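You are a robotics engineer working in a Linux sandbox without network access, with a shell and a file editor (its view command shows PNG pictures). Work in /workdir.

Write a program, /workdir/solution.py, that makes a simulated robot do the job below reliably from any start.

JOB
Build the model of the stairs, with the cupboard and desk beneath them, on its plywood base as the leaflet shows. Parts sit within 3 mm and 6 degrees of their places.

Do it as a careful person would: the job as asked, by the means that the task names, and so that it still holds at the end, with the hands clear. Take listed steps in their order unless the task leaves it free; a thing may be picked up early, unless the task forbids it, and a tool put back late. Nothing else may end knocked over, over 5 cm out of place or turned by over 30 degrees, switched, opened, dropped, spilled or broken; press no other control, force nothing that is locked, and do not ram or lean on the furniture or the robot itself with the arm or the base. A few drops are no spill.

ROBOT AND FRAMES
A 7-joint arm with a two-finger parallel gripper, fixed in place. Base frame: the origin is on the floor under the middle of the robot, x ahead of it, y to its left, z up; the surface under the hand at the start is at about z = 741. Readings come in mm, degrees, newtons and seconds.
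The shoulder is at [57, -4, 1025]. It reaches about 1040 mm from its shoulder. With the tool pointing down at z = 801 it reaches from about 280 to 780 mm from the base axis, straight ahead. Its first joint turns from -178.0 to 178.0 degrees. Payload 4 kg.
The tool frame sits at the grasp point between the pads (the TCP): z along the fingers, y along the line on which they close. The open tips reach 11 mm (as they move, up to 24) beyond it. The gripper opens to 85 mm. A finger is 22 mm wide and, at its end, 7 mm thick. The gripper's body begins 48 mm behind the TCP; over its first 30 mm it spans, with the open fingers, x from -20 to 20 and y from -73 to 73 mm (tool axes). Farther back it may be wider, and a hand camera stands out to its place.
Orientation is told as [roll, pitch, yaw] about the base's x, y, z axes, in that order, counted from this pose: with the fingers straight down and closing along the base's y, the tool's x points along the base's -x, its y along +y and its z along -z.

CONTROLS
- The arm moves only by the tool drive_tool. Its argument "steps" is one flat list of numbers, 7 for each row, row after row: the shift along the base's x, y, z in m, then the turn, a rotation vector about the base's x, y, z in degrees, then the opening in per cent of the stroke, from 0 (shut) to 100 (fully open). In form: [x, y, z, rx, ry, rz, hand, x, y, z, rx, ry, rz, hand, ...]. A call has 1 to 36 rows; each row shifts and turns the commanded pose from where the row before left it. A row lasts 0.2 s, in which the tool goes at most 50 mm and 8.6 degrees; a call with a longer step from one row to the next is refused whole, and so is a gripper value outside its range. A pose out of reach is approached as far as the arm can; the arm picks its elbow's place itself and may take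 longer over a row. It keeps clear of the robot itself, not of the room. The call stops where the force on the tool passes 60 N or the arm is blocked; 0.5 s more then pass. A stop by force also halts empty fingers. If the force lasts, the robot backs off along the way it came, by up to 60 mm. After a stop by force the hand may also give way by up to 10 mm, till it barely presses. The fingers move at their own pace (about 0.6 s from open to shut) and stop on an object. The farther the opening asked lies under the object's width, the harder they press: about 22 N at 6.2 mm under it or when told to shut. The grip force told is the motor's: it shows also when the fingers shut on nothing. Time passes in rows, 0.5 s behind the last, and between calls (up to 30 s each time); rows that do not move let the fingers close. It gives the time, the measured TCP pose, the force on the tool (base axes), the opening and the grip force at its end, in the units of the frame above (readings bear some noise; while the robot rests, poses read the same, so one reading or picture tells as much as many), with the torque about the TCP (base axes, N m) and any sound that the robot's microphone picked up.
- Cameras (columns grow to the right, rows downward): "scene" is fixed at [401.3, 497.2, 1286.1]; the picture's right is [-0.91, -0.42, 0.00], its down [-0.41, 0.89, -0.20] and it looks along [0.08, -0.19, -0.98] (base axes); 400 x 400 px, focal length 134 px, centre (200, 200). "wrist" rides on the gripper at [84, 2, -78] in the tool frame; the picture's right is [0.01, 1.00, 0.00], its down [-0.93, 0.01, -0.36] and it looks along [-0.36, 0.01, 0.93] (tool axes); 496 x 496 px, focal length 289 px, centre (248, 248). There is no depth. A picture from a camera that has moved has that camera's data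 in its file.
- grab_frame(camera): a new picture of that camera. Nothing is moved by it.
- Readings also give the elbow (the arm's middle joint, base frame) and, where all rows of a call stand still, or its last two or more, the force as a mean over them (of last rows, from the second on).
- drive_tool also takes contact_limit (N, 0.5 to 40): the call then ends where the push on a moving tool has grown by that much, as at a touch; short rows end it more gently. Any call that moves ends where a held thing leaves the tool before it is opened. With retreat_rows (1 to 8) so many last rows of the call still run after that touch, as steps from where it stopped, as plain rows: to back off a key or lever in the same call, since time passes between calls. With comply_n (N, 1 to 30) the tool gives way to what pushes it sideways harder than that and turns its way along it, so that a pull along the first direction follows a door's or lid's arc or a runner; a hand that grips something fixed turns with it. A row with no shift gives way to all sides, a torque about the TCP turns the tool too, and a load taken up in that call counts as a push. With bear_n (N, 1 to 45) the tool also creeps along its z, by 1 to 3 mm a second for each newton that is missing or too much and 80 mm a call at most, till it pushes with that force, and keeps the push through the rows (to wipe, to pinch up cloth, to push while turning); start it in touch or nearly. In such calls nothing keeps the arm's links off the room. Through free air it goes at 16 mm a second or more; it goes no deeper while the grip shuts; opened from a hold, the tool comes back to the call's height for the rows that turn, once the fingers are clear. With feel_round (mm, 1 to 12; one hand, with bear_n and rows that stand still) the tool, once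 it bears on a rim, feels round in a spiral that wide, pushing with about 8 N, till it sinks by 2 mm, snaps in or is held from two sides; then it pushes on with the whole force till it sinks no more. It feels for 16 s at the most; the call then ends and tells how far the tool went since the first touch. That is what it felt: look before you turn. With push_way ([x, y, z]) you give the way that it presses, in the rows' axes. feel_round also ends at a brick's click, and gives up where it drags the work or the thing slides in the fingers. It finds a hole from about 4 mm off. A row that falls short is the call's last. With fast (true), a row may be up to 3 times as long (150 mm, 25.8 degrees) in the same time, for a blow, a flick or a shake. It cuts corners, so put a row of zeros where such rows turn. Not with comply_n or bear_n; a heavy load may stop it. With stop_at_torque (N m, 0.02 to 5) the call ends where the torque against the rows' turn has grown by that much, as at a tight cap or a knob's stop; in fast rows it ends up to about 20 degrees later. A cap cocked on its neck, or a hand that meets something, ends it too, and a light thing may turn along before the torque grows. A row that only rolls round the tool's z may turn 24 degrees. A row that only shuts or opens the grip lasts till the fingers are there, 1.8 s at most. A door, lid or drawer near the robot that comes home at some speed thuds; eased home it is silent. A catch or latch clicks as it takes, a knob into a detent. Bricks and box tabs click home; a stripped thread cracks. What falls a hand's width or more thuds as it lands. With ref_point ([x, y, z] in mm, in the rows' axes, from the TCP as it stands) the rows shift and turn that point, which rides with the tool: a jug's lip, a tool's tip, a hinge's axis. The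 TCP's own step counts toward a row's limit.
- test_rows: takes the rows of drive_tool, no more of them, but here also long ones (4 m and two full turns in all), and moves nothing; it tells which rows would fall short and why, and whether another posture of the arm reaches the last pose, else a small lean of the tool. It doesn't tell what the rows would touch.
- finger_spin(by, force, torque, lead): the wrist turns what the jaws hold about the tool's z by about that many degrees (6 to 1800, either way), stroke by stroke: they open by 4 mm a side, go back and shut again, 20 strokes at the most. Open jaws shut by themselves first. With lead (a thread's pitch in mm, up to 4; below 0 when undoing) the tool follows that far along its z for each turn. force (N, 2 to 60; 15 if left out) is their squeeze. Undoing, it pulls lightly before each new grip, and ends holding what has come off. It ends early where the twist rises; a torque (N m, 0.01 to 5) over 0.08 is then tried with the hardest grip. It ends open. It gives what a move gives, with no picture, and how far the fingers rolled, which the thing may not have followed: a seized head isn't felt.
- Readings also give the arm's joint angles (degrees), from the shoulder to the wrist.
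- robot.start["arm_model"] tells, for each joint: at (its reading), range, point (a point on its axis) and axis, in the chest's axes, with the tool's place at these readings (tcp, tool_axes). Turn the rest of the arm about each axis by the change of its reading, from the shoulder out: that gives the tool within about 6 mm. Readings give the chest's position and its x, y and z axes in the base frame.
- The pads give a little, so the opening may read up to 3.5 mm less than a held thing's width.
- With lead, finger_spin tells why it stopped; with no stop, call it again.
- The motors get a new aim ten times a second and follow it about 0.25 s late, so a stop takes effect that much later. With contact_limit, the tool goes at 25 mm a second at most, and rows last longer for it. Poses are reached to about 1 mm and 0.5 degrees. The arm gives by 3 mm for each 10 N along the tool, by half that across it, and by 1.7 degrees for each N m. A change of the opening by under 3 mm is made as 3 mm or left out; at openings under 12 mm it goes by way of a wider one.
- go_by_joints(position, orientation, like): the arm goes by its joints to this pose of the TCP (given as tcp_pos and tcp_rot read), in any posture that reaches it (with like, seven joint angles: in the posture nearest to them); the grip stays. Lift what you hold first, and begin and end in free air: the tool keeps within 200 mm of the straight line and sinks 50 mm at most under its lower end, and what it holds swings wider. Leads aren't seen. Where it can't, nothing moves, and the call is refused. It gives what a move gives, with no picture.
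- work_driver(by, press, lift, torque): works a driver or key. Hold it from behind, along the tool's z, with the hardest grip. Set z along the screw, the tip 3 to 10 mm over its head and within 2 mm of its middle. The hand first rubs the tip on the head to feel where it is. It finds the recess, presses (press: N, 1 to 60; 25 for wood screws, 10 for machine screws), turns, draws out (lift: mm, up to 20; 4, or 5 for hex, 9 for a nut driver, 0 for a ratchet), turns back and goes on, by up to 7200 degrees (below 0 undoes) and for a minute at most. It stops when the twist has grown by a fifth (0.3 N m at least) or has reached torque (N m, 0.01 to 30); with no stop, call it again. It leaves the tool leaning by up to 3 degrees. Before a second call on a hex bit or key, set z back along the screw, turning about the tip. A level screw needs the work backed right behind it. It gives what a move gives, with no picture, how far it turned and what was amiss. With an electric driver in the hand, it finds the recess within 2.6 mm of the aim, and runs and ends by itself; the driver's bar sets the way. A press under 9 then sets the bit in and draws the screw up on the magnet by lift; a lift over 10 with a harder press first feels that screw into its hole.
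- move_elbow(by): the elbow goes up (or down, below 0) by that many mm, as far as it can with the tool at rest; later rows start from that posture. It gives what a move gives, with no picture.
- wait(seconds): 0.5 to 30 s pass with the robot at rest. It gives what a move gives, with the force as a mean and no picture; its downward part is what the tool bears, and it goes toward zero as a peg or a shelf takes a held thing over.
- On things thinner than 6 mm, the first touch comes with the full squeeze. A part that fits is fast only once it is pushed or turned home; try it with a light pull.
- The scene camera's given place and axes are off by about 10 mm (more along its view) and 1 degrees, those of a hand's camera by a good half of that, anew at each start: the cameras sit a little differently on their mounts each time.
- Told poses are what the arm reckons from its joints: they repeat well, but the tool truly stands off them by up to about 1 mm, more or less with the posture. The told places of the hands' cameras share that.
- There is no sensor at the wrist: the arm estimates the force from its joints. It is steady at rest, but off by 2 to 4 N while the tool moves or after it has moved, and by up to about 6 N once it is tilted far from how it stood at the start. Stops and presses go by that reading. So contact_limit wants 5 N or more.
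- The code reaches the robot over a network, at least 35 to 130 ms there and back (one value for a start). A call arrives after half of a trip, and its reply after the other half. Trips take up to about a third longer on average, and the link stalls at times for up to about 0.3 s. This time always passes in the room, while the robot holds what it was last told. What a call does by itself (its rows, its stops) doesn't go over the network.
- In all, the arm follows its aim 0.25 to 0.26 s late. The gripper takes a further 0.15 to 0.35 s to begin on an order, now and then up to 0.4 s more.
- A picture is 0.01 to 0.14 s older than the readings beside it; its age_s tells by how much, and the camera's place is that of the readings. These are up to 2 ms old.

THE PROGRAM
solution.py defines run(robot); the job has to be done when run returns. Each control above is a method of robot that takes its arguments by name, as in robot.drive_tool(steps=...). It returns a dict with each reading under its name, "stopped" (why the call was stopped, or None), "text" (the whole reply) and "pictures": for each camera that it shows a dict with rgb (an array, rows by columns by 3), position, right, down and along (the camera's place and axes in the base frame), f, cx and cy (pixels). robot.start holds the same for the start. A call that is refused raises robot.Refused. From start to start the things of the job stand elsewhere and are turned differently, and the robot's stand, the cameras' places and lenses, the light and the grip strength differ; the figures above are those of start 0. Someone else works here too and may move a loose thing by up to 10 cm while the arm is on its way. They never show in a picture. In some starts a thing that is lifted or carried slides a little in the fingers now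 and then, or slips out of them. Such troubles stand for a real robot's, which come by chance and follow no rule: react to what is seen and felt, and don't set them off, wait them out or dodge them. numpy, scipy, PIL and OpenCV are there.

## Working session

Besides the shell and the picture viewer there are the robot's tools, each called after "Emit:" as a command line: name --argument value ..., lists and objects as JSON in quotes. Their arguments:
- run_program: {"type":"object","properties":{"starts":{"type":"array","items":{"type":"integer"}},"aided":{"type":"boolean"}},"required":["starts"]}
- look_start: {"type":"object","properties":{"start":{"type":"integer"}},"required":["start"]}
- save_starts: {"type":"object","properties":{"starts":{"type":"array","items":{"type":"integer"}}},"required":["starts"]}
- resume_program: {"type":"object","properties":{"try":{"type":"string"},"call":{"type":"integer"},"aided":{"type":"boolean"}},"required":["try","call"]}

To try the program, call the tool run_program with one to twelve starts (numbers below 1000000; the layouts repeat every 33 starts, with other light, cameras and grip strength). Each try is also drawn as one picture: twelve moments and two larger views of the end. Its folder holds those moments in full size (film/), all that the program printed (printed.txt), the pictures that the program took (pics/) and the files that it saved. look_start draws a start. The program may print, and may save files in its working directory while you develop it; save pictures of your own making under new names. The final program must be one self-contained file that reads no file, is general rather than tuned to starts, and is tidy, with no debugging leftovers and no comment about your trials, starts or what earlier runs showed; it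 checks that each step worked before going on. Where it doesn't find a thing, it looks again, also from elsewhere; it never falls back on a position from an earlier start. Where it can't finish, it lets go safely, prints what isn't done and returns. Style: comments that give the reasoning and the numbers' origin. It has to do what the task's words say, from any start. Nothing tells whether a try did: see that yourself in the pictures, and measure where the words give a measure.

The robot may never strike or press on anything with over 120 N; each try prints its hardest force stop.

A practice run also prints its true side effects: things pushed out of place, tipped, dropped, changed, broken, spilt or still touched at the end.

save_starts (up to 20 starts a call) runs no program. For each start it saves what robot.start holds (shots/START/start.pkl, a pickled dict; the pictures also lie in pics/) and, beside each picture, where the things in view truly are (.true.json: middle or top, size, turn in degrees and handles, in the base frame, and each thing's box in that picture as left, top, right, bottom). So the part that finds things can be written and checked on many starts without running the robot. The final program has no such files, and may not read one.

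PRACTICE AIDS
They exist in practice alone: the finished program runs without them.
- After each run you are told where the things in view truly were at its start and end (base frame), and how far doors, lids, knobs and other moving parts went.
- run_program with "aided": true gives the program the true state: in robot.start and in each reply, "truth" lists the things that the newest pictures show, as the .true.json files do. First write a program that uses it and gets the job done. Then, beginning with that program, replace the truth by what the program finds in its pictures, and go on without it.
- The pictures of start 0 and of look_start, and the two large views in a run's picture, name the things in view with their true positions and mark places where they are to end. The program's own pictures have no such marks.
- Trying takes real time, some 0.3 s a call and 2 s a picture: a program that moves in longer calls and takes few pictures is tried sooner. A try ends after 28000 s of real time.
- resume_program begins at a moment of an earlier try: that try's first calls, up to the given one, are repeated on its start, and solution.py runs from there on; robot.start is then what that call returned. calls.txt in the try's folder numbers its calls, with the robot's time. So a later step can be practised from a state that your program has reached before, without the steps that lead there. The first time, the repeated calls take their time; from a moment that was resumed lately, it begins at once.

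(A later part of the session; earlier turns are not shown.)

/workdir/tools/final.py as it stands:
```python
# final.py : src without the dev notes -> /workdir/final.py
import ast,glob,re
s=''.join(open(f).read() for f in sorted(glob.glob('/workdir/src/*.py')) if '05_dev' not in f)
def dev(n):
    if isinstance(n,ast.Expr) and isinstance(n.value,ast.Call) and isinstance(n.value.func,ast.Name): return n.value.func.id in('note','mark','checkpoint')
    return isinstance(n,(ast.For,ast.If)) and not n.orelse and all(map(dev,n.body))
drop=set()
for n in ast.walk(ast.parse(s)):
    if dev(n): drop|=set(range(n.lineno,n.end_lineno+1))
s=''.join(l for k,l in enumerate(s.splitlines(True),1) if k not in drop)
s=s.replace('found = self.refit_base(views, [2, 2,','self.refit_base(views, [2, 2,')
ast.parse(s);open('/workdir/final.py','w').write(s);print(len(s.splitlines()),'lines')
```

```bash
cd /workdir; sed -n 1,590p final.py
```

```text
"""Builds the model stairs, with the cupboard and desk beneath them, on their plywood base.

The order is the leaflet's: cupboard and desk leg, desk well, lid, both strings, treads, balusters, newel
posts, handrail.

1. The base is found, the hand's camera is calibrated on it, and its height is taken by a touch.
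2. Pictures of the whole mat give the places of the leaflet and of the 19 parts.
3. Each part is measured again just before it is gripped, once more in the fingers, and then lowered onto its
   pins or into its slots under a force limit. A picture has to show it in its place before the next is taken.
4. A part that has been moved or has slipped is searched for. If it lies badly, it is nudged free or put down
   for a new grip.
5. The finished model is looked over from its open sides.

Sizes are measured from the kit and the hand. The weights in the costs only rank choices that have all passed
the reach and clearance tests.
"""
import collections
import contextlib
import functools
import heapq
import itertools

import cv2
import numpy as np
from scipy.optimize import linprog
from scipy.spatial import ConvexHull
from scipy.spatial.transform import Rotation

# ----------------------------------------------------------------------------
# Rigid geometry. A pose is a 4 x 4 matrix; lengths are in mm, angles in degrees.
# ----------------------------------------------------------------------------

EX, EY, EZ = np.eye(3)


def pose(position=(0, 0, 0), axes=np.eye(3)):
    T = np.eye(4)
    T[:3, :3], T[:3, 3] = axes, position
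    return T


def shift(x=0.0, y=0.0, z=0.0):
    return pose((x, y, z))


def turn(vector, about=(0, 0, 0)):
    """The turn by a rotation vector about a point."""
    R = cv2.Rodrigues(np.radians(vector))[0]
    return pose(about - R @ about, R)


def inv(T):
    return pose(-T[:3, :3].T @ T[:3, 3], T[:3, :3].T)


def apply(T, points):
    return np.asarray(points) @ T[:3, :3].T + T[:3, 3]


def norm(v):
    return np.sqrt(np.square(v).sum(-1))


def unit(v):
    return v / np.maximum(norm(v), 1e-9)[..., None]


def wrap(angle):
    return (angle + 180) % 360 - 180


def bearing(v):
    return np.degrees(np.arctan2(v[1], v[0]))


def angle_between(a, b):
    return np.degrees(np.arccos(np.clip(unit(a) @ unit(b), -1, 1)))


def turn_between(A, B):
    """The rotation vector, in the outer frame, that takes A's axes to B's."""
    return Rotation.from_matrix(B[:3, :3] @ A[:3, :3].T).as_rotvec(degrees=True)


def turn_onto(a, b):
    """The least rotation vector that takes the direction a to b."""
    return unit(np.cross(a, b)) * angle_between(a, b)


def along_line(a, b, spacing):
    """Evenly spread points between a and b, the ends left out."""
    n = max(1, int(round(norm(b - a) / spacing)))
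    return a + np.outer((np.arange(n) + 0.5) / n, b - a)


class Solid:
    """A convex body, kept as its corners, face planes and edges."""

    def __init__(self, corners):
        self.corners = np.array(corners, float)
        hull = ConvexHull(self.corners)
        planes, face = np.unique(hull.equations.round(5) + 0.0, axis=0, return_inverse=True)
        self.normals, self.offsets = planes[:, :3], planes[:, 3]
        self.triangles = list(zip(self.corners[hull.simplices], hull.equations[:, :3]))
        self.edges = []
        for i, neighbours in enumerate(hull.neighbors):
            for k, j in enumerate(neighbours):
                if face[i] < face[j]:
                    a, b = self.corners[np.delete(hull.simplices[i], k)]
                    self.edges.append((a, b, self.normals[face[i]], self.normals[face[j]]))

    def distance(self, points):
        """Signed distance; it errs on the small side beyond edges and corners."""
        return (self.normals @ points.T + self.offsets[:, None]).max(0)

    def hides(self, points, eye):
        """Which of the lines from the points to the eye pass through the body."""
        start = self.normals @ points.T + self.offsets[:, None]
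        rate = (self.normals @ eye + self.offsets)[:, None] - start
        cross = -start / np.where(abs(rate) < 1e-9, -1e-9, rate)
        enter = np.where(rate < 1e-9, cross, 0).max(0)
        leave = np.where(rate >= 1e-9, cross, 1).min(0)
        return np.maximum(enter, 0) < np.minimum(leave, 1)

    def skin(self, spacing):
        """Points spread over the faces, with their normals."""
        points, normals = [], []
        for (a, b, c), normal in self.triangles:
            n = int(round(norm(np.cross(b - a, c - a)) / 2 / spacing ** 2))
            uv = (0.3 + np.outer(np.arange(n), (0.7549, 0.5698))) % 1   # an even (R2) sequence
            uv = np.where(uv.sum(1, keepdims=True) > 1, 1 - uv, uv)
            points.append(a + uv @ [b - a, c - a])
            normals.append(np.tile(normal, (n, 1)))
        return np.vstack(points), np.vstack(normals)

    def cloud(self, spacing):
        """Points on the corners, edges and faces, for clearance tests."""
        lines = [along_line(a, b, spacing) for a, b, _, _ in self.edges if norm(b - a) > spacing]
        return np.vstack([self.corners, self.skin(spacing)[0]] + lines)


def box(xs, ys, zs):
    """A box; a single number stands for a size centred on zero."""
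    return Solid(list(itertools.product(*[(-s / 2, s / 2) if np.isscalar(s) else s for s in (xs, ys, zs)])))


def circle(x, y, z, radius, n=12):
    a = np.arange(n) * 2 * np.pi / n
    return np.c_[x + radius * np.cos(a), y + radius * np.sin(a), np.full(n, z)]


def rectangle(x, y, z, length, width):
    return np.array([(x + i * length / 2, y + j * width / 2, z) for i, j in ((-1, -1), (1, -1), (1, 1), (-1, 1))])


def rod(x, y, zs, radius):
    return Solid(np.vstack([circle(x, y, z, radius, 8) for z in zs]))


def edge_shows(look, n1, n2):
    """Whether the edge between faces with these normals can be seen from the direction `look`."""
    a, b = (look * n1).sum(-1), (look * n2).sum(-1)
    blunt = abs((n1 * n2).sum(-1) - 0.8) < 0.199       # such an edge shows only as a silhouette
    return (np.maximum(a, b) > 0.05) & ~(blunt & (np.minimum(a, b) > 0.05))


COLOURS = ("wood", "brown", "white", "slate")


class Shape:
    """What a thing looks like and the room that it takes.

    colour  one of the COLOURS; the faces whose normals are listed as `slate` have that colour instead
    solids  convex pieces whose outer edges show in pictures
    marks   (closed outline, face normal): rims of holes and slots
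    turned  (x, y, [(z, radius), ...]): round pieces, which show their silhouette
    spacing of the points on an edge; `most` limits their number, so that long edges do not outweigh details
    """

    def __init__(self, colour, solids=(), marks=(), turned=(), slate=(), spacing=3.0, most=100):
        self.turned = turned
        rods = [rod(x, y, (z0, z1), (r0 + r1) / 2) for x, y, profile in turned
                for (z0, r0), (z1, r1) in zip(profile, profile[1:]) if z1 - z0 > 1]
        self.opaque, self.solids = list(solids) or rods, list(solids) + rods
        self.flat_sided = bool(solids)
        self.cloud = np.vstack([s.cloud(max(8, spacing)) for s in self.solids])
        self.corners = self.cloud[ConvexHull(self.cloud).vertices]
        self.low, self.high = self.corners.min(0), self.corners.max(0)
        self.centre, self.radius = (self.low + self.high) / 2, norm(self.high - self.low) / 2
        self.spacing = max(spacing, 2 * self.radius / most)
        self.long_axis = np.linalg.eigh(np.cov(self.cloud.T))[1][:, -1]

        # One row per edge point: place, tangent and the normals of the two faces that meet there.
        rows = [np.zeros((0, 4, 3))]
        for solid in solids:
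            for a, b, n1, n2 in solid.edges:
                p = along_line(a, b, max(spacing, norm(b - a) / most))
                # Where another piece covers one of the faces, there is no edge to see.
                for n, m in ((n1, n2), (n2, n1)):
                    p = p[self.distance(p + 0.1 * n - 0.3 * unit(m - (m @ n) * n)) > 0]
                rows.append(np.stack(np.broadcast_arrays(p, unit(b - a), n1, n2), 1))
        for outline, n in marks:
            for a, b in zip(outline, np.roll(outline, -1, 0)):
                rows.append(np.stack(np.broadcast_arrays(along_line(a, b, spacing), unit(b - a), n, n), 1))
        out = circle(0, 0, 0, 1, 24)
        for x, y, profile in turned:
            slopes = unit(np.diff(profile, axis=0))
            for (z, r), (dz0, dr0), (dz1, dr1) in zip(profile[1:], slopes, slopes[1:]):
                if dr0 * dz1 > dr1 * dz0:       # a rim, not a groove
                    rim = (x, y, z) + r * out, np.cross(EZ, out), dz0 * out - dr0 * EZ, dz1 * out - dr1 * EZ
                    rows.append(np.stack(rim, 1)[::1 if r > 4 else 2])
        self.edges = np.vstack(rows)

        points, normals = map(np.vstack, zip(*[s.skin(2 * spacing if solids else spacing) for s in self.opaque]))
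        outside = self.distance(points + 0.1 * normals) > 0
        self.skin, self.skin_normals = points[outside], normals[outside]
        self.skin_colours = np.full(len(self.skin), COLOURS.index(colour))
        for normal in slate:
            self.skin_colours[self.skin @ normal > (self.corners @ normal).max() - 0.1] = COLOURS.index("slate")

    def balance(self):
        """The centre of mass, near enough."""
        return self.skin.mean(0)

    def wire(self):
        """Like edges, but a round piece counts as a prism."""
        return self.edges if self.flat_sided else np.vstack([
            np.stack(np.broadcast_arrays(along_line(a, b, 4), EZ, n1, n2), 1)
            for solid in self.solids for a, b, n1, n2 in solid.edges if a[2] != b[2]])

    def lines(self):
        """The ends of the straight edges, with pieces that lie in line joined."""
        if not self.flat_sided:
            return [np.array([(self.high[0], 0, z) for z in (0, self.high[2])])]
        pieces = collections.defaultdict(list)
        for p, t, _, _ in self.edges:
            t = t * np.sign(t @ (1, 0.1, 0.01))
            pieces[tuple(np.round(np.r_[10 * t, np.cross(p, t)] + 0.01))].append((p @ t, *p))
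        return [np.array([min(points), max(points)])[:, 1:] for points in pieces.values()]

    def distance(self, points):
        return np.min([s.distance(points) for s in self.solids], 0)

    def laid(self, R):
        """The pose, turned as R, with the middle over the origin and the lowest point at z = 0."""
        return pose(-apply(R, self.centre) * (1, 1, 0) - apply(R, self.corners)[:, 2].min() * EZ) @ R

    def hides(self, points, eye):
        return np.any([s.hides(points, eye) for s in self.opaque], 0)

    def outline(self, eye):
        """The edge points that an eye in the shape's frame can see, and their tangents."""
        p, t, n1, n2 = self.edges.transpose(1, 0, 2)
        seen = edge_shows(unit(eye - p), n1, n2)
        points, tangents = [p[seen]], [t[seen]]
        for x, y, profile in self.turned:
            foot = np.array([x, y, 0.0])
            e = eye - foot
            towards = unit(e * (1, 1, 0))
            for (z0, r0), (z1, r1) in zip(profile, profile[1:]):
                # The eye's rays graze a cone where its normal is square to them.
                cosine = (r0 + (r1 - r0) / max(z1 - z0, 1e-6) * (e[2] - z0)) / max(norm(e[:2]), 1e-6)
                if z1 > z0 and abs(cosine) < 0.9:
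                    for side in (-1, 1):
                        out = cosine * towards + side * np.sqrt(1 - cosine ** 2) * np.cross(EZ, towards)
                        a, b = foot + r0 * out + z0 * EZ, foot + r1 * out + z1 * EZ
                        points.append(along_line(a, b, 2.0))
                        tangents.append(np.tile(unit(b - a), (len(points[-1]), 1)))
        points, tangents = np.vstack(points), np.vstack(tangents)
        look = unit(eye - points)
        if self.flat_sided:
            hidden = self.hides(points + 0.5 * look, eye)
        else:
            ray = points[:, None] + look[:, None] * np.arange(1.0, 100, 1.5)[:, None]
            z, r = np.transpose(self.turned[0][2])
            hidden = (norm(ray[..., :2]) < np.interp(ray[..., 2], z, r, 0, 0) - 0.1).any(1)
        return points[~hidden], tangents[~hidden]


# ----------------------------------------------------------------------------
# The kit. Sizes are measured from the parts. The model frame has its origin in
# the middle of the base's top, x up the stairs, y to the wall string and z up.
# A part's own frame has the axes that it will have in the finished model.
# ----------------------------------------------------------------------------

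BASE_THICK, SLOT_DEPTH, TREAD_THICK, TENON = 18.0, 8.0, 6.0, 17.0
RUN, RISE, FIRST_RISE = 40.0, 26.0, 28.0
STRING_Y, CUPBOARD_X, LEG_X = 40.0, -14.0, 88.5
STEP_X = -102.0 + RUN * np.arange(6)          # pins and holes of the strings
STEP_Z = FIRST_RISE + RISE * np.arange(6)     # over a string's foot
PITCH = np.degrees(np.arctan2(RISE, RUN))
RAIL_AXES = turn(-PITCH * EY)                 # x along the handrail


def pin(x, y, z, height, radius):
    return x, y, [(z, radius), (z + height - 2, radius), (z + height, radius / 2)]


def holes(places, z_top, z_bottom, radius):
    return [(circle(x, y, z, radius), n) for x, y in places
            for z, n in ((z_top, EZ), (z_bottom, -EZ)) if z is not None]


def plate(outline, thickness=12.0):
    """An upright board with a convex outline in x and z."""
    return Solid([(x, y, z) for x, z in outline for y in (-thickness / 2, thickness / 2)])


def open_string_boards():
    def soffit(x):
        return 8 + (x + 80) * RISE / RUN
    boards = [box((-120, -80), 12, (0, FIRST_RISE)), box((106, 120), 12, (0, STEP_Z[5]))]
    for k in range(1, 6):
        a, b = -120 + RUN * k, min(-80 + RUN * k, 106)
        boards.append(plate([(a, soffit(a)), (b, soffit(b)), (b, STEP_Z[k]), (a, STEP_Z[k])]))
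    return boards


def rail_pieces():
    """A 12 x 10 bar with rounded corners, and a block at each end."""
    section = [(i * y, j * z / np.cos(np.radians(PITCH))) for y, z in ((5.95, 3.7), (4.65, 5))
               for i in (-1, 1) for j in (-1, 1)]
    bar = Solid([(x, y, z + x * RISE / RUN) for x in (-92.15, 92.15) for y, z in section])
    return [bar] + [box((92.15 * s, 107.85 * s), 15.7, (58.15 * s, 71.85 * s)) for s in (-1, 1)]


BASE = Shape("wood", [box(296, 128, (-BASE_THICK, 0))],
             [(rectangle(x, y, 0, length + 0.6, width + 0.6), EZ) for x, y, length, width in
              ((0, STRING_Y, 240, 12), (-100, -STRING_Y, 40, 12), (113, -STRING_Y, 14, 12), (LEG_X, 0, 12, 50))],
             [pin(CUPBOARD_X + x, 6, 0, 9.5, 2.5) for x in (-11, 11)], spacing=4.0)
CUPBOARD = Shape("wood", [box(44, 50, (0, 56)), box((22, 38), 50, (30, 40))],
                 [(rectangle(0, 0, 56, 40.9, 46.9), EZ)], [pin(32, 0, 40, 6, 2)], slate=[EZ])
LEG = Shape("wood", [box(12, 50, (0, 48))], turned=[pin(0, 0, 48, 6, 2)], spacing=2.5)
< truncated lines 337-345 >
...hite", open_string_boards(),
                    [(circle(x, 0, z, 2.8), EZ) for x, z in zip(STEP_X, STEP_Z)], spacing=4.0)
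TREAD = Shape("wood", [box(43, 100, (0, TREAD_THICK))], holes(((0, -STRING_Y), (0, STRING_Y)), TREAD_THICK, 0, 2.9))
TENON_PROFILE = [(0, 0), (0, 1.3), (2, 2.5), (TENON, 2.5)]
BALUSTER = Shape("white", turned=[(0, 0, TENON_PROFILE + [
    (TENON, 5), (31, 5), (34.5, 3.8), (40.3, 5), (90, 4.2), (95, 2.6), (95, 0)])])
NEWEL = Shape("brown", turned=[(0, 0, TENON_PROFILE + [
    (TENON, 6.9), (38, 6.9), (42, 4.4), (49, 6.3), (73, 4.7), (77, 6.9), (97, 6.9),
    (97, 2.5), (105, 2.5), (107, 1.3), (107, 0)])])
RAIL = Shape("brown", rail_pieces(), holes([(-100, 0)], -58, -72, 2.9) + holes([(100, 0)], 72, 58, 2.9),
             spacing=2.0, most=30)
LEAFLET = Shape("white", [Solid([(x, y, z) for x in (-210, 210)
                                 for y, z in ((0, 5.4), (150, 265.2), (151, 264.6), (1, 4.8))])], spacing=10.0)


def fitting(x, y, length, width, height):
    return box((x - length / 2, x + length / 2), (y - width / 2, y + width / 2), (-BASE_THICK, height - BASE_THICK))


# The racks are fixed to the bench like the base, so they are given in the model frame.
MAT_X, MAT_Y = (-550, 530), (-250, 430)
POST_RACK = Shape("white", [fitting(303.5, -180, 242, 32, 22)])
RACKS = [POST_RACK] + [Shape("white", bars, spacing=10.0) for bars in (
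    [fitting(x, -6, 10, 208, 10) for x in (210, 260, 342, 392)] + [fitting(301, 93, 192, 10, 5)],
    [fitting(x, y, length, 18, 18) for x, length in ((-281.5, 9), (-242.5, 41), (-203.5, 9)) for y in (-120, 93.5)]
    + [fitting(-242.5, -13, 15, 196, 6)],
    [fitting(x, -165, 12, 50, 12) for x in (-70, 70)] + [fitting(0, -144, 128, 10, 5)],
    [fitting(x, -177.5, 10, 30, 15) for x in (-375, -325)] + [fitting(-350, -167, 40, 10, 5)])]
STRING_SLOTS = [(x, y, -12) for x in (-270, -215) for y in (-120, 93.5)]
# The wall, and room for whatever stands on the bench beyond the mat's ends.
SURROUNDINGS = [Shape("white", [solid], spacing=100.0) for solid in (
    fitting(0, MAT_Y[1] + 100, 1600, 200, 900),
    fitting(MAT_X[0] - 170, 90, 300, 680, 80), fitting(MAT_X[1] + 170, 90, 300, 680, 80))]


FINGER_WIDTH = 22.0


def tip_reach(opening):
    """How far the fingertips stand beyond the TCP: they swing on 57.5 mm links."""
    return np.sqrt(57.5 ** 2 - (opening / 2 - 5.7) ** 2) - 32.6


def finger_solids(opening):
    """Pad, backing and links of both fingers, in the tool frame."""
    y, tip = opening / 2, tip_reach(opening)
    knuckle = 64 + 0.11 * opening
    outlines = [(FINGER_WIDTH, [(y, tip), (y + 7.5, tip), (y + 7.5, tip - 38), (y, tip - 38)]),
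                (16, [(y + 7, tip - 6), (y + 11.5, tip - 6), (y + 13.3, tip - 11), (y + 14, tip - 38),
                      (y + 7, tip - 38)]),
                (42, [(y + 2, tip - 39), (y + 15, tip - 38), (y + 32, tip - 44), (knuckle, tip - 80),
                      (knuckle, tip - 96), (40, -95), (10, -95), (y + 1, tip - 48)])]
    return [Solid([(x, side * v, z) for v, z in outline for x in (-width / 2, width / 2)])
            for width, outline in outlines for side in (-1, 1)]


# Palm, wrist, camera, its bracket, the arm's own camera housing and the cable box, in the tool frame,
# as the fixed camera shows them. The link behind the wrist is flattened and does not turn with the tool.
HAND_BODY = np.vstack([solid.cloud(11) for solid in (
    box(42, 80, (-90, -60)), Solid(np.vstack([circle(0, 0, z, 39) for z in (-225, -84)])),
    box((72, 106), 40, (-114, -74)), box((36, 85), 20, (-120, -104)),
    box((35, 75), 94, (-165, -135)), box((-59, -36), 44, (-128, -82)))])
WRIST_LINK = np.vstack([circle(0, 0, z, 39, 18) * (1, 1 + min(-z - 225, 60) / 200, 1) for z in range(-240, -350, -15)])


@functools.lru_cache(maxsize=None)
def finger_cloud(opening):
    return np.vstack([solid.cloud(6 if k < 4 else 12) for k, solid in enumerate(finger_solids(opening))])


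# ----------------------------------------------------------------------------
# How each kind of part lies, is held and goes in.
# ----------------------------------------------------------------------------

# pose is the tool's, in the part's frame. A rough grip only serves to set a part on another face.
Grip = collections.namedtuple("Grip", "cost pose width rough")
# Near the bench the hand can lean 61 degrees with its camera up and 43 with it down: a good quarter turn in all.
WIDE_LEANS = (0, 20, 36, 45, 54)


def grips(point, across, width, depths, cost=0.0, approach=-EZ, leans=(0, 15, 30, 45), cants=(0,), rough=False):
    """Ways to pinch a part at a point. Both tips pass the point by one of the depths, the first being the best.

    The hand may lean either way along the pads, or be canted a little across them.
    """
    axes, found = pose(point, np.column_stack([np.cross(across, approach), across, approach])), []
    leans, cants = (np.union1d(angles, np.negative(angles)) for angles in (leans, cants))
    for (k, depth), lean, cant, half in itertools.product(enumerate(depths), leans, cants, (0, 180)):
        depth += abs(np.sin(np.radians([cant, lean]))) @ (width / 2, -FINGER_WIDTH / 2)
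        tool = axes @ shift(z=depth) @ turn(cant * EX) @ turn(lean * EY) @ turn(half * EZ) @ shift(z=-tip_reach(width))
        found.append(Grip(cost + abs(lean) / 20 + abs(cant) / 6 + 1.5 * k, tool, width, rough))
    return found


def rough_grips(point, across, width, depth, *approaches, cost=1.0, leans=WIDE_LEANS):
    return [grip for way in approaches for grip in grips(point, across, width, [depth], cost, way, leans, rough=True)]


def post_grips(z, width, *elsewhere):
    """Near the top, from above or from the side. A fallen post may have to be taken elsewhere: (z, width)."""
    holds = grips((0, 0, z), EY, width, [12]) + grips((0, 0, z), EY, width, [9, width / 2], 1, EX, WIDE_LEANS)
    return holds + [grip for z, width in elsewhere
                    for grip in rough_grips((0, 0, z), EY, width, 4, EX, cost=3, leans=(0, 25, 50))]


def string_grips(point, *elsewhere):
    """Over the centre of mass, or by the tall end once the treads are on.

    A fallen string is stood up by its top step, and shifted by (point, across, width).
    """
    return grips(point, EY, 12, [12]) + rough_grips((120, 0, 115), EY, 12, 4, -EX, cost=8, leans=(30, 45)) + [
        grip for z in (145, 153) for grip in rough_grips((100, 0, z), EX, 40, 6, EY, -EY, cost=(z - 141) / 4)] + [
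        grip for hold in elsewhere for grip in rough_grips(*hold, 5, EY, -EY, cost=4, leans=(0, 20, 40))]


class Kind:
    """
    rests   how it usually lies on the bench, up to a turn about the vertical
    faces   how it can lie on a flat top after a fall; the first is the proper way
    drops   (turn, height) from which it may be let go, to fall onto the first face
    entry   how far over its place it first meets its pins or slots
    push    the force (N) that it bears there without turning in the weakest grip
    camera  the sides (model bearings) from which the hand's camera sees it go in well
    clear   the share of its outline that pictures show as clear edges when it is where it is thought to be
    twins   the turns that leave it the same
    decoy   a turn that leaves it looking nearly the same from afar
    ends    of a slender part: the hand's camera has to see one of them, or a slide in the fingers would not show
    """

    def __init__(self, name, shape, rests, faces, holds, entry, push, camera, clear,
                 twins=(), drops=(), decoy=None, ends=()):
        self.name, self.shape, self.entry, self.push, self.camera = name, shape, entry, push, camera
        self.rests, self.faces, self.twins = rests, [shape.laid(turn(face)) for face in faces], [np.eye(4), *twins]
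        self.clear, self.decoy, self.ends = clear, decoy, ends
        self.layings = [(face, face) for face in self.faces]
        self.layings[1:1] = [(shift(z=height) @ shape.laid(turn(tilt)), self.faces[0]) for tilt, height in drops]
        self.grips = [grip for grip in sorted(holds, key=lambda grip: grip.cost)
                      if shape.distance(apply(grip.pose, finger_cloud(grip.width + 10))).min() > 0.5]

    def nearest_twin(self, T, other):
        """Of the poses that look the same as T, the one that is turned least from another."""
        return min((T @ twin for twin in self.twins), key=lambda U: norm(turn_between(other, U)))

    def up(self, T):
        """At pose T, the upward normal of the face that the part most nearly lies on."""
        return max((T[:3, :3] @ twin[:3, :3] @ face[2, :3] for twin in self.twins for face in self.faces),
                   key=lambda normal: normal[2])


HALF_TURN, ANY_TURN = [turn(180 * EZ)], [turn(a * EZ) for a in range(15, 360, 15)]
UPRIGHT = np.zeros(3)
LID_LIES = -12.0 * EX              # on a flat top the lid lies on its lip and its plug
LIP_AXES = turn(-10.2 * EX)        # z up the lid's splayed lip

CUPBOARDS = Kind(
    "cupboard", CUPBOARD, [shift()], [UPRIGHT, 90 * EX, -90 * EX, -90 * EY, 62 * EY, 180 * EX],
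    [grip for d in (0, -12, 12) for grip in
     grips((d, 0, 56), EY, 50, [24, 17, 11], abs(d) / 6) + grips((0, d, 56), EX, 44, [8.5], 3 + abs(d) / 6)]
    + rough_grips((0, 0, 28), EY, 50, 12, EX, -EX, EZ) + rough_grips((8, 0, 35), EX, 60, 12, EY, -EY),
    entry=9.5, push=10, camera=(0, 180), clear=0.73)
LEGS = Kind(
    "desk leg", LEG, [shift()], [UPRIGHT, 90 * EY, 90 * EX],
    grips((0, 0, 48), EX, 12, [23]) + grips((0, 0, 48), EY, 50, [23], 2)
    + rough_grips((0, 0, 26), EY, 50, 6, EX) + rough_grips((0, 0, 26), EX, 12, 8, EY),
    entry=SLOT_DEPTH, push=10, camera=(90, 180), clear=0.6, twins=HALF_TURN)
WELLS = Kind(
    "desk well", WELL, [shift()], [UPRIGHT, 180 * EX, -90 * EY, 90 * EX],
    grips((0, 0, 14), EY, 50, [13, 10, 7]) + grips((43, 0, 14), EX, 3.4, [8, 5], 4)
    + rough_grips((15, 0, 7), EY, 50, 6.5, EZ, -EZ) + rough_grips((38, 19, 7), EZ, 14, 17, -EY),
    entry=6, push=6, camera=(0, 180), clear=0.83, twins=HALF_TURN)
LIDS = Kind(
    "desk lid", LID, [shift(z=6) @ turn(LID_LIES)] + [shift(z=16) @ turn(tilt * EX) for tilt in (-5, 0, 5)],
    [LID_LIES, 180 * EX, 90 * EY, -90 * EY],
    # Fingers that end on the splayed lip slide up it. So they pass its edge, or else pinch the top alone.
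    [grip for x in (0, -25, 25) for grip in
     grips((x, -2.5, -6.7), turn(LID_LIES)[1, :3], 57.5, [4], abs(x) / 15, -turn(LID_LIES)[2, :3])
     + grips((x, -1.5, 0), EY, 53.6, [0.7], 4 + abs(x) / 15)]
    # On its back it may leave no room beside it, but then its lip stands up.
    + [grip for x in (0, -20, 20, -38, 38) for grip in
       rough_grips((x, -2.8, 0), EY, 55.6, 3, EZ, cost=1 + abs(x) / 10)
       + rough_grips((x, -29.3, -13.2), LIP_AXES[:3, 1], 2.5, 7, LIP_AXES[:3, 2], cost=3 + abs(x) / 15)],
    entry=13.5, push=6, camera=(0, 180), clear=0.73, drops=[(LID_LIES, 7)], decoy=turn(180 * EZ, -1.4 * EY))
STRINGS = WALL_STRINGS, OPEN_STRINGS = tuple(Kind(
    name, shape, [shift(z=2)], [UPRIGHT, 90 * EX, -90 * EX], holds,
    entry=SLOT_DEPTH, push=6, camera=(180,), clear=clear)
    for name, shape, holds, clear in (
        ("wall string", WALL_STRING, string_grips((32, 0, 95), ((-50, 0, 27), EZ, 54)), 0.62),
        ("open string", OPEN_STRING, string_grips((24, 0, 93), ((113, 0, 60), EX, 14), ((113, 0, 20), EX, 14),
                                                  ((-94, 0, 14), EZ, 28)), 0.85)))
TREADS = Kind(       # on the ladder, on the mat, or with one edge fallen off the ladder's end
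    "tread", TREAD, [shift(z=10) @ turn(90 * EZ), shift(), shift(z=7) @ turn(11 * EY), shift(z=8.5) @ turn(23 * EY)],
    [UPRIGHT, 90 * EY],
    [grip for y in (0, -17, 17, -36, 36) for grip in
     grips((0, y, 0), EX, 43, [5, 0.4, -1.2], abs(y) / 25, cants=(0, 6))]
    + rough_grips((-21.5, 0, 3), EZ, 6, 14, EX),
    entry=6, push=6, camera=(90,), clear=0.85, twins=[turn(180 * axis, TREAD.centre) for axis in (EZ, EY, EX)],
    drops=[(UPRIGHT, 7), (45 * EY, 0)])
BALUSTERS, NEWELS = (Kind(       # seen along the row, one post would hide the next
    name, shape, [shift(z=5)], [90 * EY], holds,
    entry=TENON, push=8, camera=(90, 150, -150), clear=clear, twins=ANY_TURN, ends=[(0, 0, 0)])
    for name, shape, holds, clear in (
        ("baluster", BALUSTER, post_grips(80, 9, (24, 10), (50, 10), (92, 8.6), (5, 5)), 0.72),
        ("newel post", NEWEL, post_grips(87, 14, (28, 14), (55, 12.6), (5, 5)), 0.6)))
RAILS = Kind(
    "handrail", RAIL, [shift(z=18) @ turn(roll * EX) @ inv(RAIL_AXES) for roll in (-90, 90)],
    [PITCH * EY, 90 * EX, -90 * EX],
    # The hand's camera sees the lower end go on. The nearer the fingers are to the upper end,
    # the less an error in the bar's slope takes that one off its pin.
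    [grip for s in (46, 36, 28, 14, 0, -22, -36) for grip in
     grips(s * RAIL_AXES[:3, 0], EY, 12, [11, 8, 5], abs(s - 36) / 16, leans=(0, 8, 15, 23, 30))]
    + [grip for s in (0, -36, 36) for grip in
       rough_grips(s * RAIL_AXES[:3, 0], RAIL_AXES[:3, 2], 10, 7, EY, -EY, cost=abs(s) / 40, leans=(0, 15, 30))],
    entry=10, push=6, camera=(180,), clear=0.7, twins=[turn(180 * EY)], decoy=turn(180 * RAIL_AXES[:3, 0]),
    ends=[(106, 0, 65), (-106, 0, -65)])


class Part:
    """One part of the kit: its place in the model frame, the parts it rests on, and its pose once found."""

    def __init__(self, kind, place, *mates):
        self.kind, self.shape, self.place, self.mates = kind, kind.shape, shift(*place), mates
        self.release = np.eye(4)      # where the fingers let go of it, seen from its place
        self.pose, self.fitted = None, False


def leaflet_steps():
    """The parts in the leaflet's order."""
    step_z = STEP_Z - SLOT_DEPTH
    post_z = step_z + TREAD_THICK - TENON
    cupboard, leg = Part(CUPBOARDS, (CUPBOARD_X, 0, 0)), Part(LEGS, (LEG_X, 0, -SLOT_DEPTH))
    well = Part(WELLS, (LEG_X - 35.25, 0, 40), cupboard, leg)
    lid = Part(LIDS, (LEG_X - 35.25, 0, 54), well)
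    strings = [Part(WALL_STRINGS, (0, STRING_Y, -SLOT_DEPTH)), Part(OPEN_STRINGS, (0, -STRING_Y, -SLOT_DEPTH))]
    treads = [Part(TREADS, (x, 0, z), *strings) for x, z in zip(STEP_X, step_z)]
    # Behind the second tread the cupboard leaves 4.5 mm for a 7.5 mm finger. That tread is set on its
    # pin with its back edge raised over the cupboard's top, and sinks the last 8 mm by itself.
    treads[1].release = shift(z=5.3) @ turn(-10.5 * EY)
    balusters, newels = ([Part(kind, (STEP_X[k], -STRING_Y, post_z[k]), treads[k]) for k in steps]
                         for kind, steps in ((BALUSTERS, (1, 2, 3, 4)), (NEWELS, (0, 5))))
    rail = Part(RAILS, (STEP_X.mean(), -STRING_Y, post_z.mean() + 97 + 7), *newels)
    return [cupboard, leg, well, lid, *strings, *treads, *balusters, *newels, rail]


# ----------------------------------------------------------------------------
# Measuring: a shape's edges are laid on the edges in the pictures.
# ----------------------------------------------------------------------------
```

```bash
cd /workdir; sed -n 1735,2130p final.py
```

```text
    """Fit a shape and score it by its edges and its colour. A free tilt flatters the fit, so it costs a little."""
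    tilt = 5 if tilted else 0.2
    found = fit(shape, T, views, [3, 3, 3, tilt, tilt, 4], None, blockers, (4, 3, 2, 1.5, 1.5))
    colour = colour_match(shape, found.pose, views, blockers, 0.6)
    return found.support * colour * ramp(found.count, 0, 60) - 0.03 * tilted, found.pose


def polish(shape, T, views, blockers):
    """Like rate, from a rough start: turn, tip and shift the shape for as long as that betters its score."""
    best, gain = rate(shape, T, views, blockers, True), 1.0
    while gain > 0.01:
        score, T = best
        centre = apply(T, shape.centre)
        moves = [(turn(yaw * EZ, centre), False) for yaw in (0, 180)]
        if shape.flat_sided:
            moves += [(turn(roll * T[:3, :3] @ shape.long_axis, centre), True) for roll in range(30, 360, 30)]
        moves += [(turn(angle * axis, centre), True) for angle in (12, 28) for axis in circle(0, 0, 0, 1, 6)]
        moves += [(pose(step * axis), True) for step in (-7, 7) for axis in T[:3, :3].T]
        if shape.radius > 50:          # one end may be right while the other is a pin's length off
            half = shape.radius * T[:3, :3] @ shape.long_axis
            level = unit(np.cross(half, EZ))
            moves += [(turn(np.degrees(4.5 / shape.radius) * way * axis, centre + end), True)
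                      for end in (half, -half) for axis in (level, unit(np.cross(half, level))) for way in (1, -1)]
        best = max([best] + [rate(shape, M @ T, views, blockers, tilted) for M, tilted in moves], key=lambda s: s[0])
        gain = best[0] - score
    return best


def overlaps(shape, T, things):
    """Whether a shape would reach into one of the things, or lie under it."""
    points = apply(T, shape.skin[::2])
    inside = np.any([other.distance(apply(inv(U), points)) < -0.7 for other, U in things], 0)
    same = any(norm(apply(U, other.centre) - apply(T, shape.centre)) < 12 for other, U in things)
    return same or inside.mean() > 0.12 or in_sight(points, points[0] + 1e3 * EZ, things).mean() < 0.3


def best_views(views, shape, T, blockers):
    """The four views that show most of a shape, the best last."""
    points = apply(T, shape.skin[::4])
    return sorted(views, key=lambda view: view.shows(points, blockers).mean() / norm(view.eye - points.mean(0)))[-4:]


# ----------------------------------------------------------------------------
# Taking parts.
# ----------------------------------------------------------------------------

Access = collections.namedtuple("Access", "cost twin opening stop", defaults=[None] * 3)
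Plan = collections.namedtuple("Plan", "cost grip pick place")
Stop = collections.namedtuple("Stop", "cost release rest put")
NO_ACCESS = Access(np.inf)
LIFT = TENON + 7         # takes any part out of its rack


def best_plan(kind, picks, places):
    """The grip that best serves both for taking a part and for putting it down, or None."""
    best = Plan(np.inf, None, None, None)
    for k, grip in enumerate(kind.grips):
        if grip.cost + 1 < best.cost and grip.cost + picks(k).cost < best.cost:
            best = min(best, Plan(grip.cost + picks(k).cost + places(k).cost, grip, picks(k), places(k)),
                       key=lambda plan: plan.cost)
    return best if best.grip else None


class Picker(Finder):

    def access(self, room, T, kind, grip, sides, least):
        """The best way for the hand to hold a part at pose T by a grip, and to come or go with open fingers."""
        unseen = bool(kind.ends) and not self.arm.shows(apply(inv(grip.pose), kind.ends)).any()
        options, doubt = [], 4 * unseen + self.tries[id(grip)] ** 2 / 4
        for k, twin in enumerate(kind.twins):
            tool = T @ twin @ grip.pose
            # The tips may skim the mat: the arm gives way by a millimetre for 2 N.
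            if norm(wrist_of(tool)) > LONGEST or room.height(apply(tool, finger_cloud(grip.width))) < -1.2:
                continue
            spare = min(slack(tool), slack(shift(z=kind.entry + 22) @ tool), slack(tool @ shift(z=-35)))
            if spare > 0:
                off_side = min((abs(wrap(bearing(tool[:2, 0]) - self.heading(s))) for s in sides), default=0)
                j5, _, j7 = np.abs(posture(tool)[0][4:])
                awkward = angle_between(tool[:3, 2], -EZ) / 60 + ramp(j5, 80, 120) + j7 / 300 + ramp(spare, 20, 0)
                reversed_ = k > 0 and kind.shape.flat_sided
                options.append((awkward + off_side / 60 + 1.2 * reversed_ + doubt, twin, tool))
        best = NO_ACCESS
        for cost, twin, tool in sorted(options, key=lambda option: option[0]):
            way = [tool @ shift(z=-back) for back in (0, 12, 24, 40)]
            if cost < best.cost and room.gap(apply(tool, finger_cloud(grip.width))) > 0.2 and all(
                    room.arm_gap(U) > 0 for U in way[::3]):
                for play in (8, 5, 3):
                    opening = grip.width + 2 * play
                    gap = min(play, *(room.gap(apply(U, finger_cloud(opening))) for U in way))
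                    if room.height(apply(tool, finger_cloud(opening))) > -1.5 and gap > least:
                        best = min(best, Access(cost + 4 / (gap + 0.5), twin, opening), key=lambda a: a.cost)
        return best

    def holds(self, part, T, room=None, sides=()):
        """The access to a part at pose T, as a function of the grip's number.

        `sides` are given for its place in the model. Elsewhere, fingers that keep missing it have to get more room.
        """
        room, least = room or self.room([part]), 0.5 + (0 if sides else 4 * ramp(self.misses, 1, 3))
        return functools.cache(lambda k: self.access(room, T, part.kind, part.kind.grips[k], sides, least))

    def final_holds(self, part):
        holds = self.holds(part, self.base @ part.place @ part.release, sides=part.kind.camera)
        return lambda k: NO_ACCESS if part.kind.grips[k].rough else holds(k)

    def grip_cost(self, part, T, onward, room=None):
        """How hard it would be to pick a part up at pose T by a grip that gets it further."""
        plan = best_plan(part.kind, self.holds(part, T, room), onward)
        return plan.cost if plan else np.inf

    def remeasure(self, part, views):
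        """Refine a resting part's pose. The newest view alone has to bear it out: the part may have been moved."""
        kind, shape, blockers = part.kind, part.shape, self.blockers([part])

        def newest(T):
            return fit(shape, T, views[-1:], [0.3] * 6, blockers=blockers, reaches=(1.5,))
        shown = newest(part.pose).count
        if shown < FEW_POINTS:        # something hides it from here
            return

        def scored(start):
            T = fit(shape, start, views, [4, 4, len(views), 1, 1, 4], blockers=blockers).pose
            found = newest(T)
            return found.support * (found.count > 0.6 * shown), T
        score, T = scored(part.pose)
        if len(views) == 1:
            starts = [T] + [pose(d * way) @ part.pose for d in (7, 14) for way in circle(0, 0, 0, 1, 8)
                            if score < 0.8 * kind.clear]
            starts += [start @ kind.decoy for start in starts if kind.decoy is not None]
            better, U = max(map(scored, starts), key=lambda s: s[0])
            if better > max(score + 0.05, 0.65 * kind.clear):
                part.pose = U
                raise Replan(f"the {kind.name} lies a little otherwise than it seemed to")
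        if score < self.least_support(part):
            raise Trouble(f"the {kind.name} is not where it was")
        part.pose = T

    def pick(self, part, plan):
        arm, grip, self.handled = self.arm, plan.grip, part
        part.pose = part.pose @ plan.pick.twin
        self.tries[id(grip)] += 1

        # The camera on its way in cannot tell depth from a shift along the pads; a look from the side can.
        tool = part.pose @ grip.pose
        side = bearing(tool[:2, 0]) - np.copysign(80, posture(tool)[0][6])
        views = [self.look_at(apply(part.pose, part.shape.centre), 130 + part.shape.radius, side, 35, part)]
        self.remeasure(part, views)
        overlap = tip_reach(grip.width) - apply(inv(grip.pose), part.shape.cloud)[:, 2].min()
        back = shift(z=-min(overlap, 25) - 12)
        arm.set_grip(plan.pick.opening)
        self.travel(part.pose @ grip.pose @ back)
        views.append(arm.view())
        self.remeasure(part, views)

        tool = part.pose @ grip.pose
        arrived = arm.drive([tool @ back] + straight(tool @ back, tool, 5), contact_limit=8)
        if arrived or norm((arm.tool - tool)[:3, 3]) < 2:
            arm.pinch(grip.width)
            if arm.finger_force < 12:         # it has turned to a narrower way across
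                arm.pinch(arm.opening)
        if not max(grip.width - 4.5, arm.grip + 1.5) < arm.opening < grip.width + 2.5:
            self.misses += 1
            self.withdraw(plan.pick.opening)
            raise Trouble(f"the fingers did not close on the {part.kind.name}")
        self.held, self.taken = part, (part.pose, plan.pick.opening)
        off = apply(inv(arm.tool), tool[:3, 3]) * (1, 0, 1)         # across their faces the pads centre the part
        self.in_hand = self.gripped = pose(off) @ inv(grip.pose)

    def way_out(self):
        """The corners of the way by which a part that has just been gripped is lifted out of its rack.

        A string may stand jammed askew in one slot. Its other end is raised first, and swung into line with the slot.
        """
        start, part = self.arm.aim, self.held
        skew = (bearing(part.pose[:2, 0]) - self.heading(0)) % 180 - 90
        for slot in apply(self.base, STRING_SLOTS):
            local = apply(inv(part.pose), slot[None])
            if part.kind in STRINGS and part.pose[2, 2] > 0.95 and abs(skew) > 3 and part.shape.distance(local)[0] < 0:
                raised = shift(z=3) @ turn(np.copysign(7, local[0, 0]) * part.pose[:3, 1], slot) @ start
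                return [start, raised] + [turn(-skew * EZ, slot) @ T for T in (raised, shift(z=LIFT + 2) @ start)]
        return [start, shift(z=LIFT) @ start]

    def carry(self, T):
        """Lift the part that has just been gripped, see that it has come along, and bring it to pose T."""
        arm, part, gripped, way = self.arm, self.held, self.gripped, self.way_out()
        corners = self.low_route(way[-1], T @ inv(gripped))
        arm.glide([U for A, B in zip(way, way[1:]) for U in straight(A, B, 6)])
        self.measure_held()
        # A part that has come only half of the way is poorly held, and still in its rack: it gets a new grip.
        pads = (tip_reach(arm.opening) - 10) * EZ
        if norm(apply(self.in_hand @ inv(gripped), pads) - pads) > LIFT / 2:
            arm.drive(straight(arm.aim, shift(z=-LIFT) @ arm.aim, 2), contact_limit=5)
            self.let_go(self.taken[1])
            raise Trouble(f"the {part.kind.name} slid in the fingers")
        self.lift_clear()
        as_planned = corners and self.gripped is gripped and norm((arm.aim - way[-1])[:3, 3]) < 3
        goal = T @ inv(self.in_hand)
        self.travel(goal, corners[:-1] + [goal] if as_planned else None)

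    def withdraw(self, opening):
        """Open the fingers and draw them off the part."""
        arm, (_, across, along) = self.arm, abs(self.arm.aim[2, :3])
        end = arm.aim @ shift(z=-35)
        arm.set_grip(opening)
        # A finger that lies under the part would take it along. So the hand opens on as that finger gains room.
        for _ in range(4 if across > 0.6 else 0):
            arm.drive([arm.aim @ shift(z=-2.5)])
            arm.set_grip(arm.grip + max(5 * along / across, 3.2))
        arm.glide(straight(arm.aim, end, 9))

    def let_go(self, opening):
        arm, part = self.arm, self.held
        part.pose, self.held = arm.tool @ self.in_hand, None
        arm.drive([pose(arm.tool[:3, 3], arm.aim[:3, :3])])      # the arm stops pushing before the fingers part
        self.withdraw(opening)

    def set_down(self, T, opening):
        """Lower the held part to a pose till it touches, and let go."""
        arm = self.arm
        self.travel(shift(z=30) @ T @ inv(self.in_hand))
        with contextlib.suppress(Trouble):
            self.measure_held()
        if self.held is not None:
            tool = T @ inv(self.in_hand)
            arm.drive(straight(shift(z=20) @ tool, shift(z=-6) @ tool, 2), contact_limit=5)
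            upright_post = not self.held.shape.flat_sided and T[2, 2] > 0.9
            if upright_post and (arm.tool - tool)[2, 3] > TENON / 2:      # beside its hole it would topple
                arm.drive([arm.aim] * 2, bear_n=self.held.kind.push, push_way=[0, 0, -1], feel_round=4)
                arm.aim = arm.tool
            self.let_go(opening)

    def put_back(self):
        """Let go of the held part where it cannot fall: where it was taken, or else on whatever is under it."""
        arm = self.arm
        with contextlib.suppress(Trouble):
            self.set_down(*self.taken)
        if self.held is not None:
            arm.drive(straight(arm.aim, shift(z=self.top[2, 3] - arm.aim[2, 3]) @ arm.aim, 4), contact_limit=6)
            self.let_go(self.taken[1])

    def settled(self, shape, level):
        """How a part comes to rest on mat, racks and base, from a pose on the mat that may cut through them."""
        points = apply(inv(self.base) @ level, np.vstack([shape.cloud, shape.skin, shape.edges[:, 0]]))
        ground = np.full(len(points), -BASE_THICK)
        for bar in (bar for fixed in RACKS + [BASE] for bar in fixed.opaque):
            over = bar.distance(points * (1, 1, 0) + (1 - BASE_THICK) * EZ) < -0.7
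            ground[over] = np.maximum(ground[over], bar.corners[:, 2].max())
        centre = apply(inv(self.base) @ level, shape.balance)
        arms = np.c_[np.ones(len(points)), (points - centre)[:, :2]]
        tips = [(-0.5, 0.5) if shape.flat_sided else (0, 0)] * 2
        lift, dx, dy = linprog([1, 0, 0], -arms, points[:, 2] - ground, bounds=[(None, None)] + tips).x
        return self.base @ shift(z=lift) @ turn(np.degrees([dy, -dx, 0]), centre) @ inv(self.base) @ level

    def clearances(self, things):
        """A function that tells how far places (x, y) in the model frame are from the things or the bench's edge."""
        corner, cell = np.array([MAT_X[0], MAT_Y[0]]), 3
        bare = np.zeros((np.ptp(MAT_Y) // cell, np.ptp(MAT_X) // cell), np.uint8)
        bare[8:-8, 1:-1] = 1
        for shape, T in things:
            for solid in shape.solids:
                corners = (apply(inv(self.top) @ T, solid.corners)[:, :2] - corner) / cell
                cv2.fillConvexPoly(bare, cv2.convexHull(corners.round().astype(np.int32)), 0)
        distances = cell * cv2.distanceTransform(bare, cv2.DIST_L2, 5)
        return lambda places: sample(distances, (places - corner) / cell)

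    def free_spots(self, part, rest, things, count):
        """For each heading, `count` places on the mat clear of the things, for a part lying as in `rest`.

        The best come first: roomy, within easy reach, off the bench's edge, and on the part's way to the model.
        """
        spots = np.array(list(itertools.product(range(-500, 501, 10), range(-170, 220, 10), [0])))
        places, clearance, found = apply(self.top, spots), self.clearances(things), []
        drawbacks = (norm(places - part.pose[:3, 3]) / 150 + norm(spots) / 300 + 2 * ramp(spots[:, 1], -90, -170)
                     + (norm((places - SHOULDER)[:, :2]) / 100 - 5.2) ** 2)
        for R in (turn(yaw * EZ) for yaw in range(0, 360, 15)):
            free = clearance((spots[:, None] + apply(R @ rest, part.shape.wire[::2, 0]))[..., :2]).min(1)
            turned = norm(turn_between(part.pose, self.top @ R @ rest))
            cost = drawbacks + 25 / np.maximum(free - 6, 1e-3) + turned / 180
            for _ in range(count):
                n = cost.argmin()
                if cost[n] < 25:
                    found.append((cost[n], self.top @ pose(spots[n]) @ R))
                cost[norm(spots - spots[n]) < 90] = np.inf
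        return [T for _, T in sorted(found, key=lambda option: option[0])]

    def stopovers(self, part):
        """Places to put a part down for a new grip, the best first: (pose at release, pose at rest)."""
        kind, shape = part.kind, part.shape
        if kind is RAILS:
            # The bar rights itself from 43 degrees, rolling 5 mm, so the hand need not lie down all the way. Balanced
            # across the emptied post rack it leaves the lower finger most room to let go; the ladder is second best.
            others = Room(self.things([part]), self.top)
            for places, heading in (([(x, -180, 27, 6) for x in (300, 340, 260, 380, 220)], 90),
                                    ([(301, y, 15, 0) for y in (-10, 30, -50)], 0)):
                for roll, skew, (*place, spare), side, sign in itertools.product(
                        (33, 38), (0, 15, -15, 30, -30, 45, -45), places, (0, 180), (-1, 1)):
                    T = self.top @ pose(place) @ turn((heading + side + skew) * EZ)
                    rest = T @ shift(y=5 * sign) @ inv(RAIL_AXES)
                    if others.gap(apply(rest, shape.cloud)) > 12:
                        yield T @ shift(z=1.8 + spare) @ turn(sign * roll * EX) @ inv(RAIL_AXES), rest
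        for k, (release, rest) in enumerate(kind.layings):
            for T in self.free_spots(part, rest, self.blockers([part]), 2 if k > 1 else 4):
                yield T @ release, T @ rest
        for face in kind.faces[1:] if kind in STRINGS else ():      # these may lie across a rack
            for T in self.free_spots(part, face, self.things([part]) + [(POST_RACK, self.base)], 3):
                rest = self.settled(shape, T @ face)
                beside = (self.settled(shape, pose(off) @ T @ face) for off in circle(0, 0, 0, 6, 4))
                if all(norm(turn_between(rest, other)) < 2 for other in beside):
                    yield rest, rest

    def prospects(self, part, suits=lambda T: True):
        """How a part that is held by a grip gets to its place: straight, or by way of 1, 2 or 3 stopovers that suit.

        A fallen part may need more than one, for each turns it by a quarter at most.
        """
        room, prospects = self.room([part]), [self.final_holds(part)]
        stops = [Stop(k / 50, release, rest, self.holds(part, release, room))
                 for k, (release, rest) in enumerate(self.stopovers(part))]

        def by_a_stop(onward):
            @functools.cache
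            def thence(n):
                cost = self.grip_cost(part, stops[n].rest, onward, room)
                return stops[n].cost + cost if cost < np.inf and suits(stops[n].rest) else np.inf

            @functools.cache
            def access(k):
                ways = (stop.put(k)._replace(cost=stop.put(k).cost + thence(n), stop=stop)
                        for n, stop in enumerate(stops) if stop.put(k).cost < np.inf and thence(n) < np.inf)
                return min(itertools.islice(ways, 8), key=lambda way: way.cost, default=NO_ACCESS)
            return access
        for _ in range(3):
            prospects.append(by_a_stop(prospects[-1]))
        return prospects

    def any_prospect(self, part):
        prospects = self.prospects(part)
        return lambda k: next((onward(k) for onward in prospects if onward(k).cost < np.inf), NO_ACCESS)

    def regrip(self, part, suits=lambda T: True):
        """Move a part to a pose that suits and that brings it nearer to being fitted. False if there is no way."""
        here = self.holds(part, part.pose)
        for onward in self.prospects(part, suits)[1:]:
            plan = best_plan(part.kind, here, onward)
            if plan:
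                release = plan.place.stop.release @ plan.place.twin
                self.pick(part, plan)
                self.carry(shift(z=30) @ release)
                self.set_down(release, plan.place.opening)
                part.pose = plan.place.stop.rest
                return True
        return False

    def clear_way(self, part):
        """Set aside one of up to two loose parts that keep the hand from this one. False if that would not help."""
        def frees(others, T=None):
            """With the first of the others at pose T and the rest gone."""
            obstacles = self.room([part, *others]).obstacles + ([] if T is None else [(others[0].shape, T)])
            return self.grip_cost(part, part.pose, onward, Room(obstacles, self.top)) < np.inf
        onward = self.any_prospect(part)
        near = [p for p in self.loose() if p is not part and norm((p.pose - part.pose)[:3, 3]) < p.shape.radius + 250]
        for count in (1, 2) if frees(near) else ():
            for others in itertools.permutations(near, count):
                if frees(others) and self.regrip(others[0], functools.partial(frees, others)):
                    return True
        return False

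    def make_room(self, part):
        """Take a loose part out of the room that the hand needs round this one, though that alone does not free it."""
        def gap(other, T):
            return other.shape.distance(apply(inv(T) @ part.pose, part.shape.cloud)).min()
        near = [p for p in self.loose() if p is not part and gap(p, p.pose) < 50]
        return any(self.regrip(other, lambda T: gap(other, T) > 100)
                   for other in sorted(near, key=lambda p: gap(p, p.pose)))


# ----------------------------------------------------------------------------
# Nudging a part that lies where no grip fits, with the fingers nearly shut.
# ----------------------------------------------------------------------------

# motions take the part, step by step, to `after`. A pusher has to be `aside` of its middle; None if none can do it.
Slide = collections.namedtuple("Slide", "cost name way aside motions before after")
# The tool's path begins in free air over its second pose.
Stroke = collections.namedtuple("Stroke", "opening path presses")
NARROW = 13.0         # the least opening that the fingers go to directly
FINGERTIPS = np.array([(x, side * (NARROW / 2 + y), tip_reach(NARROW)) for side in (-1, 1)
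                       for x in np.linspace(-0.5, 0.5, 23) * FINGER_WIDTH for y in np.linspace(0, 7.5, 8)])


class Nudger(Picker):

    def slides(self, room, part):
        """Ways for a part to slide, roll or turn along which it meets nothing.

        A push through the middle goes straight. One at a distance y from it also turns the part, by y / r**2
        a millimetre, where r is the part's mean radius (the usual model of sliding with friction).
```

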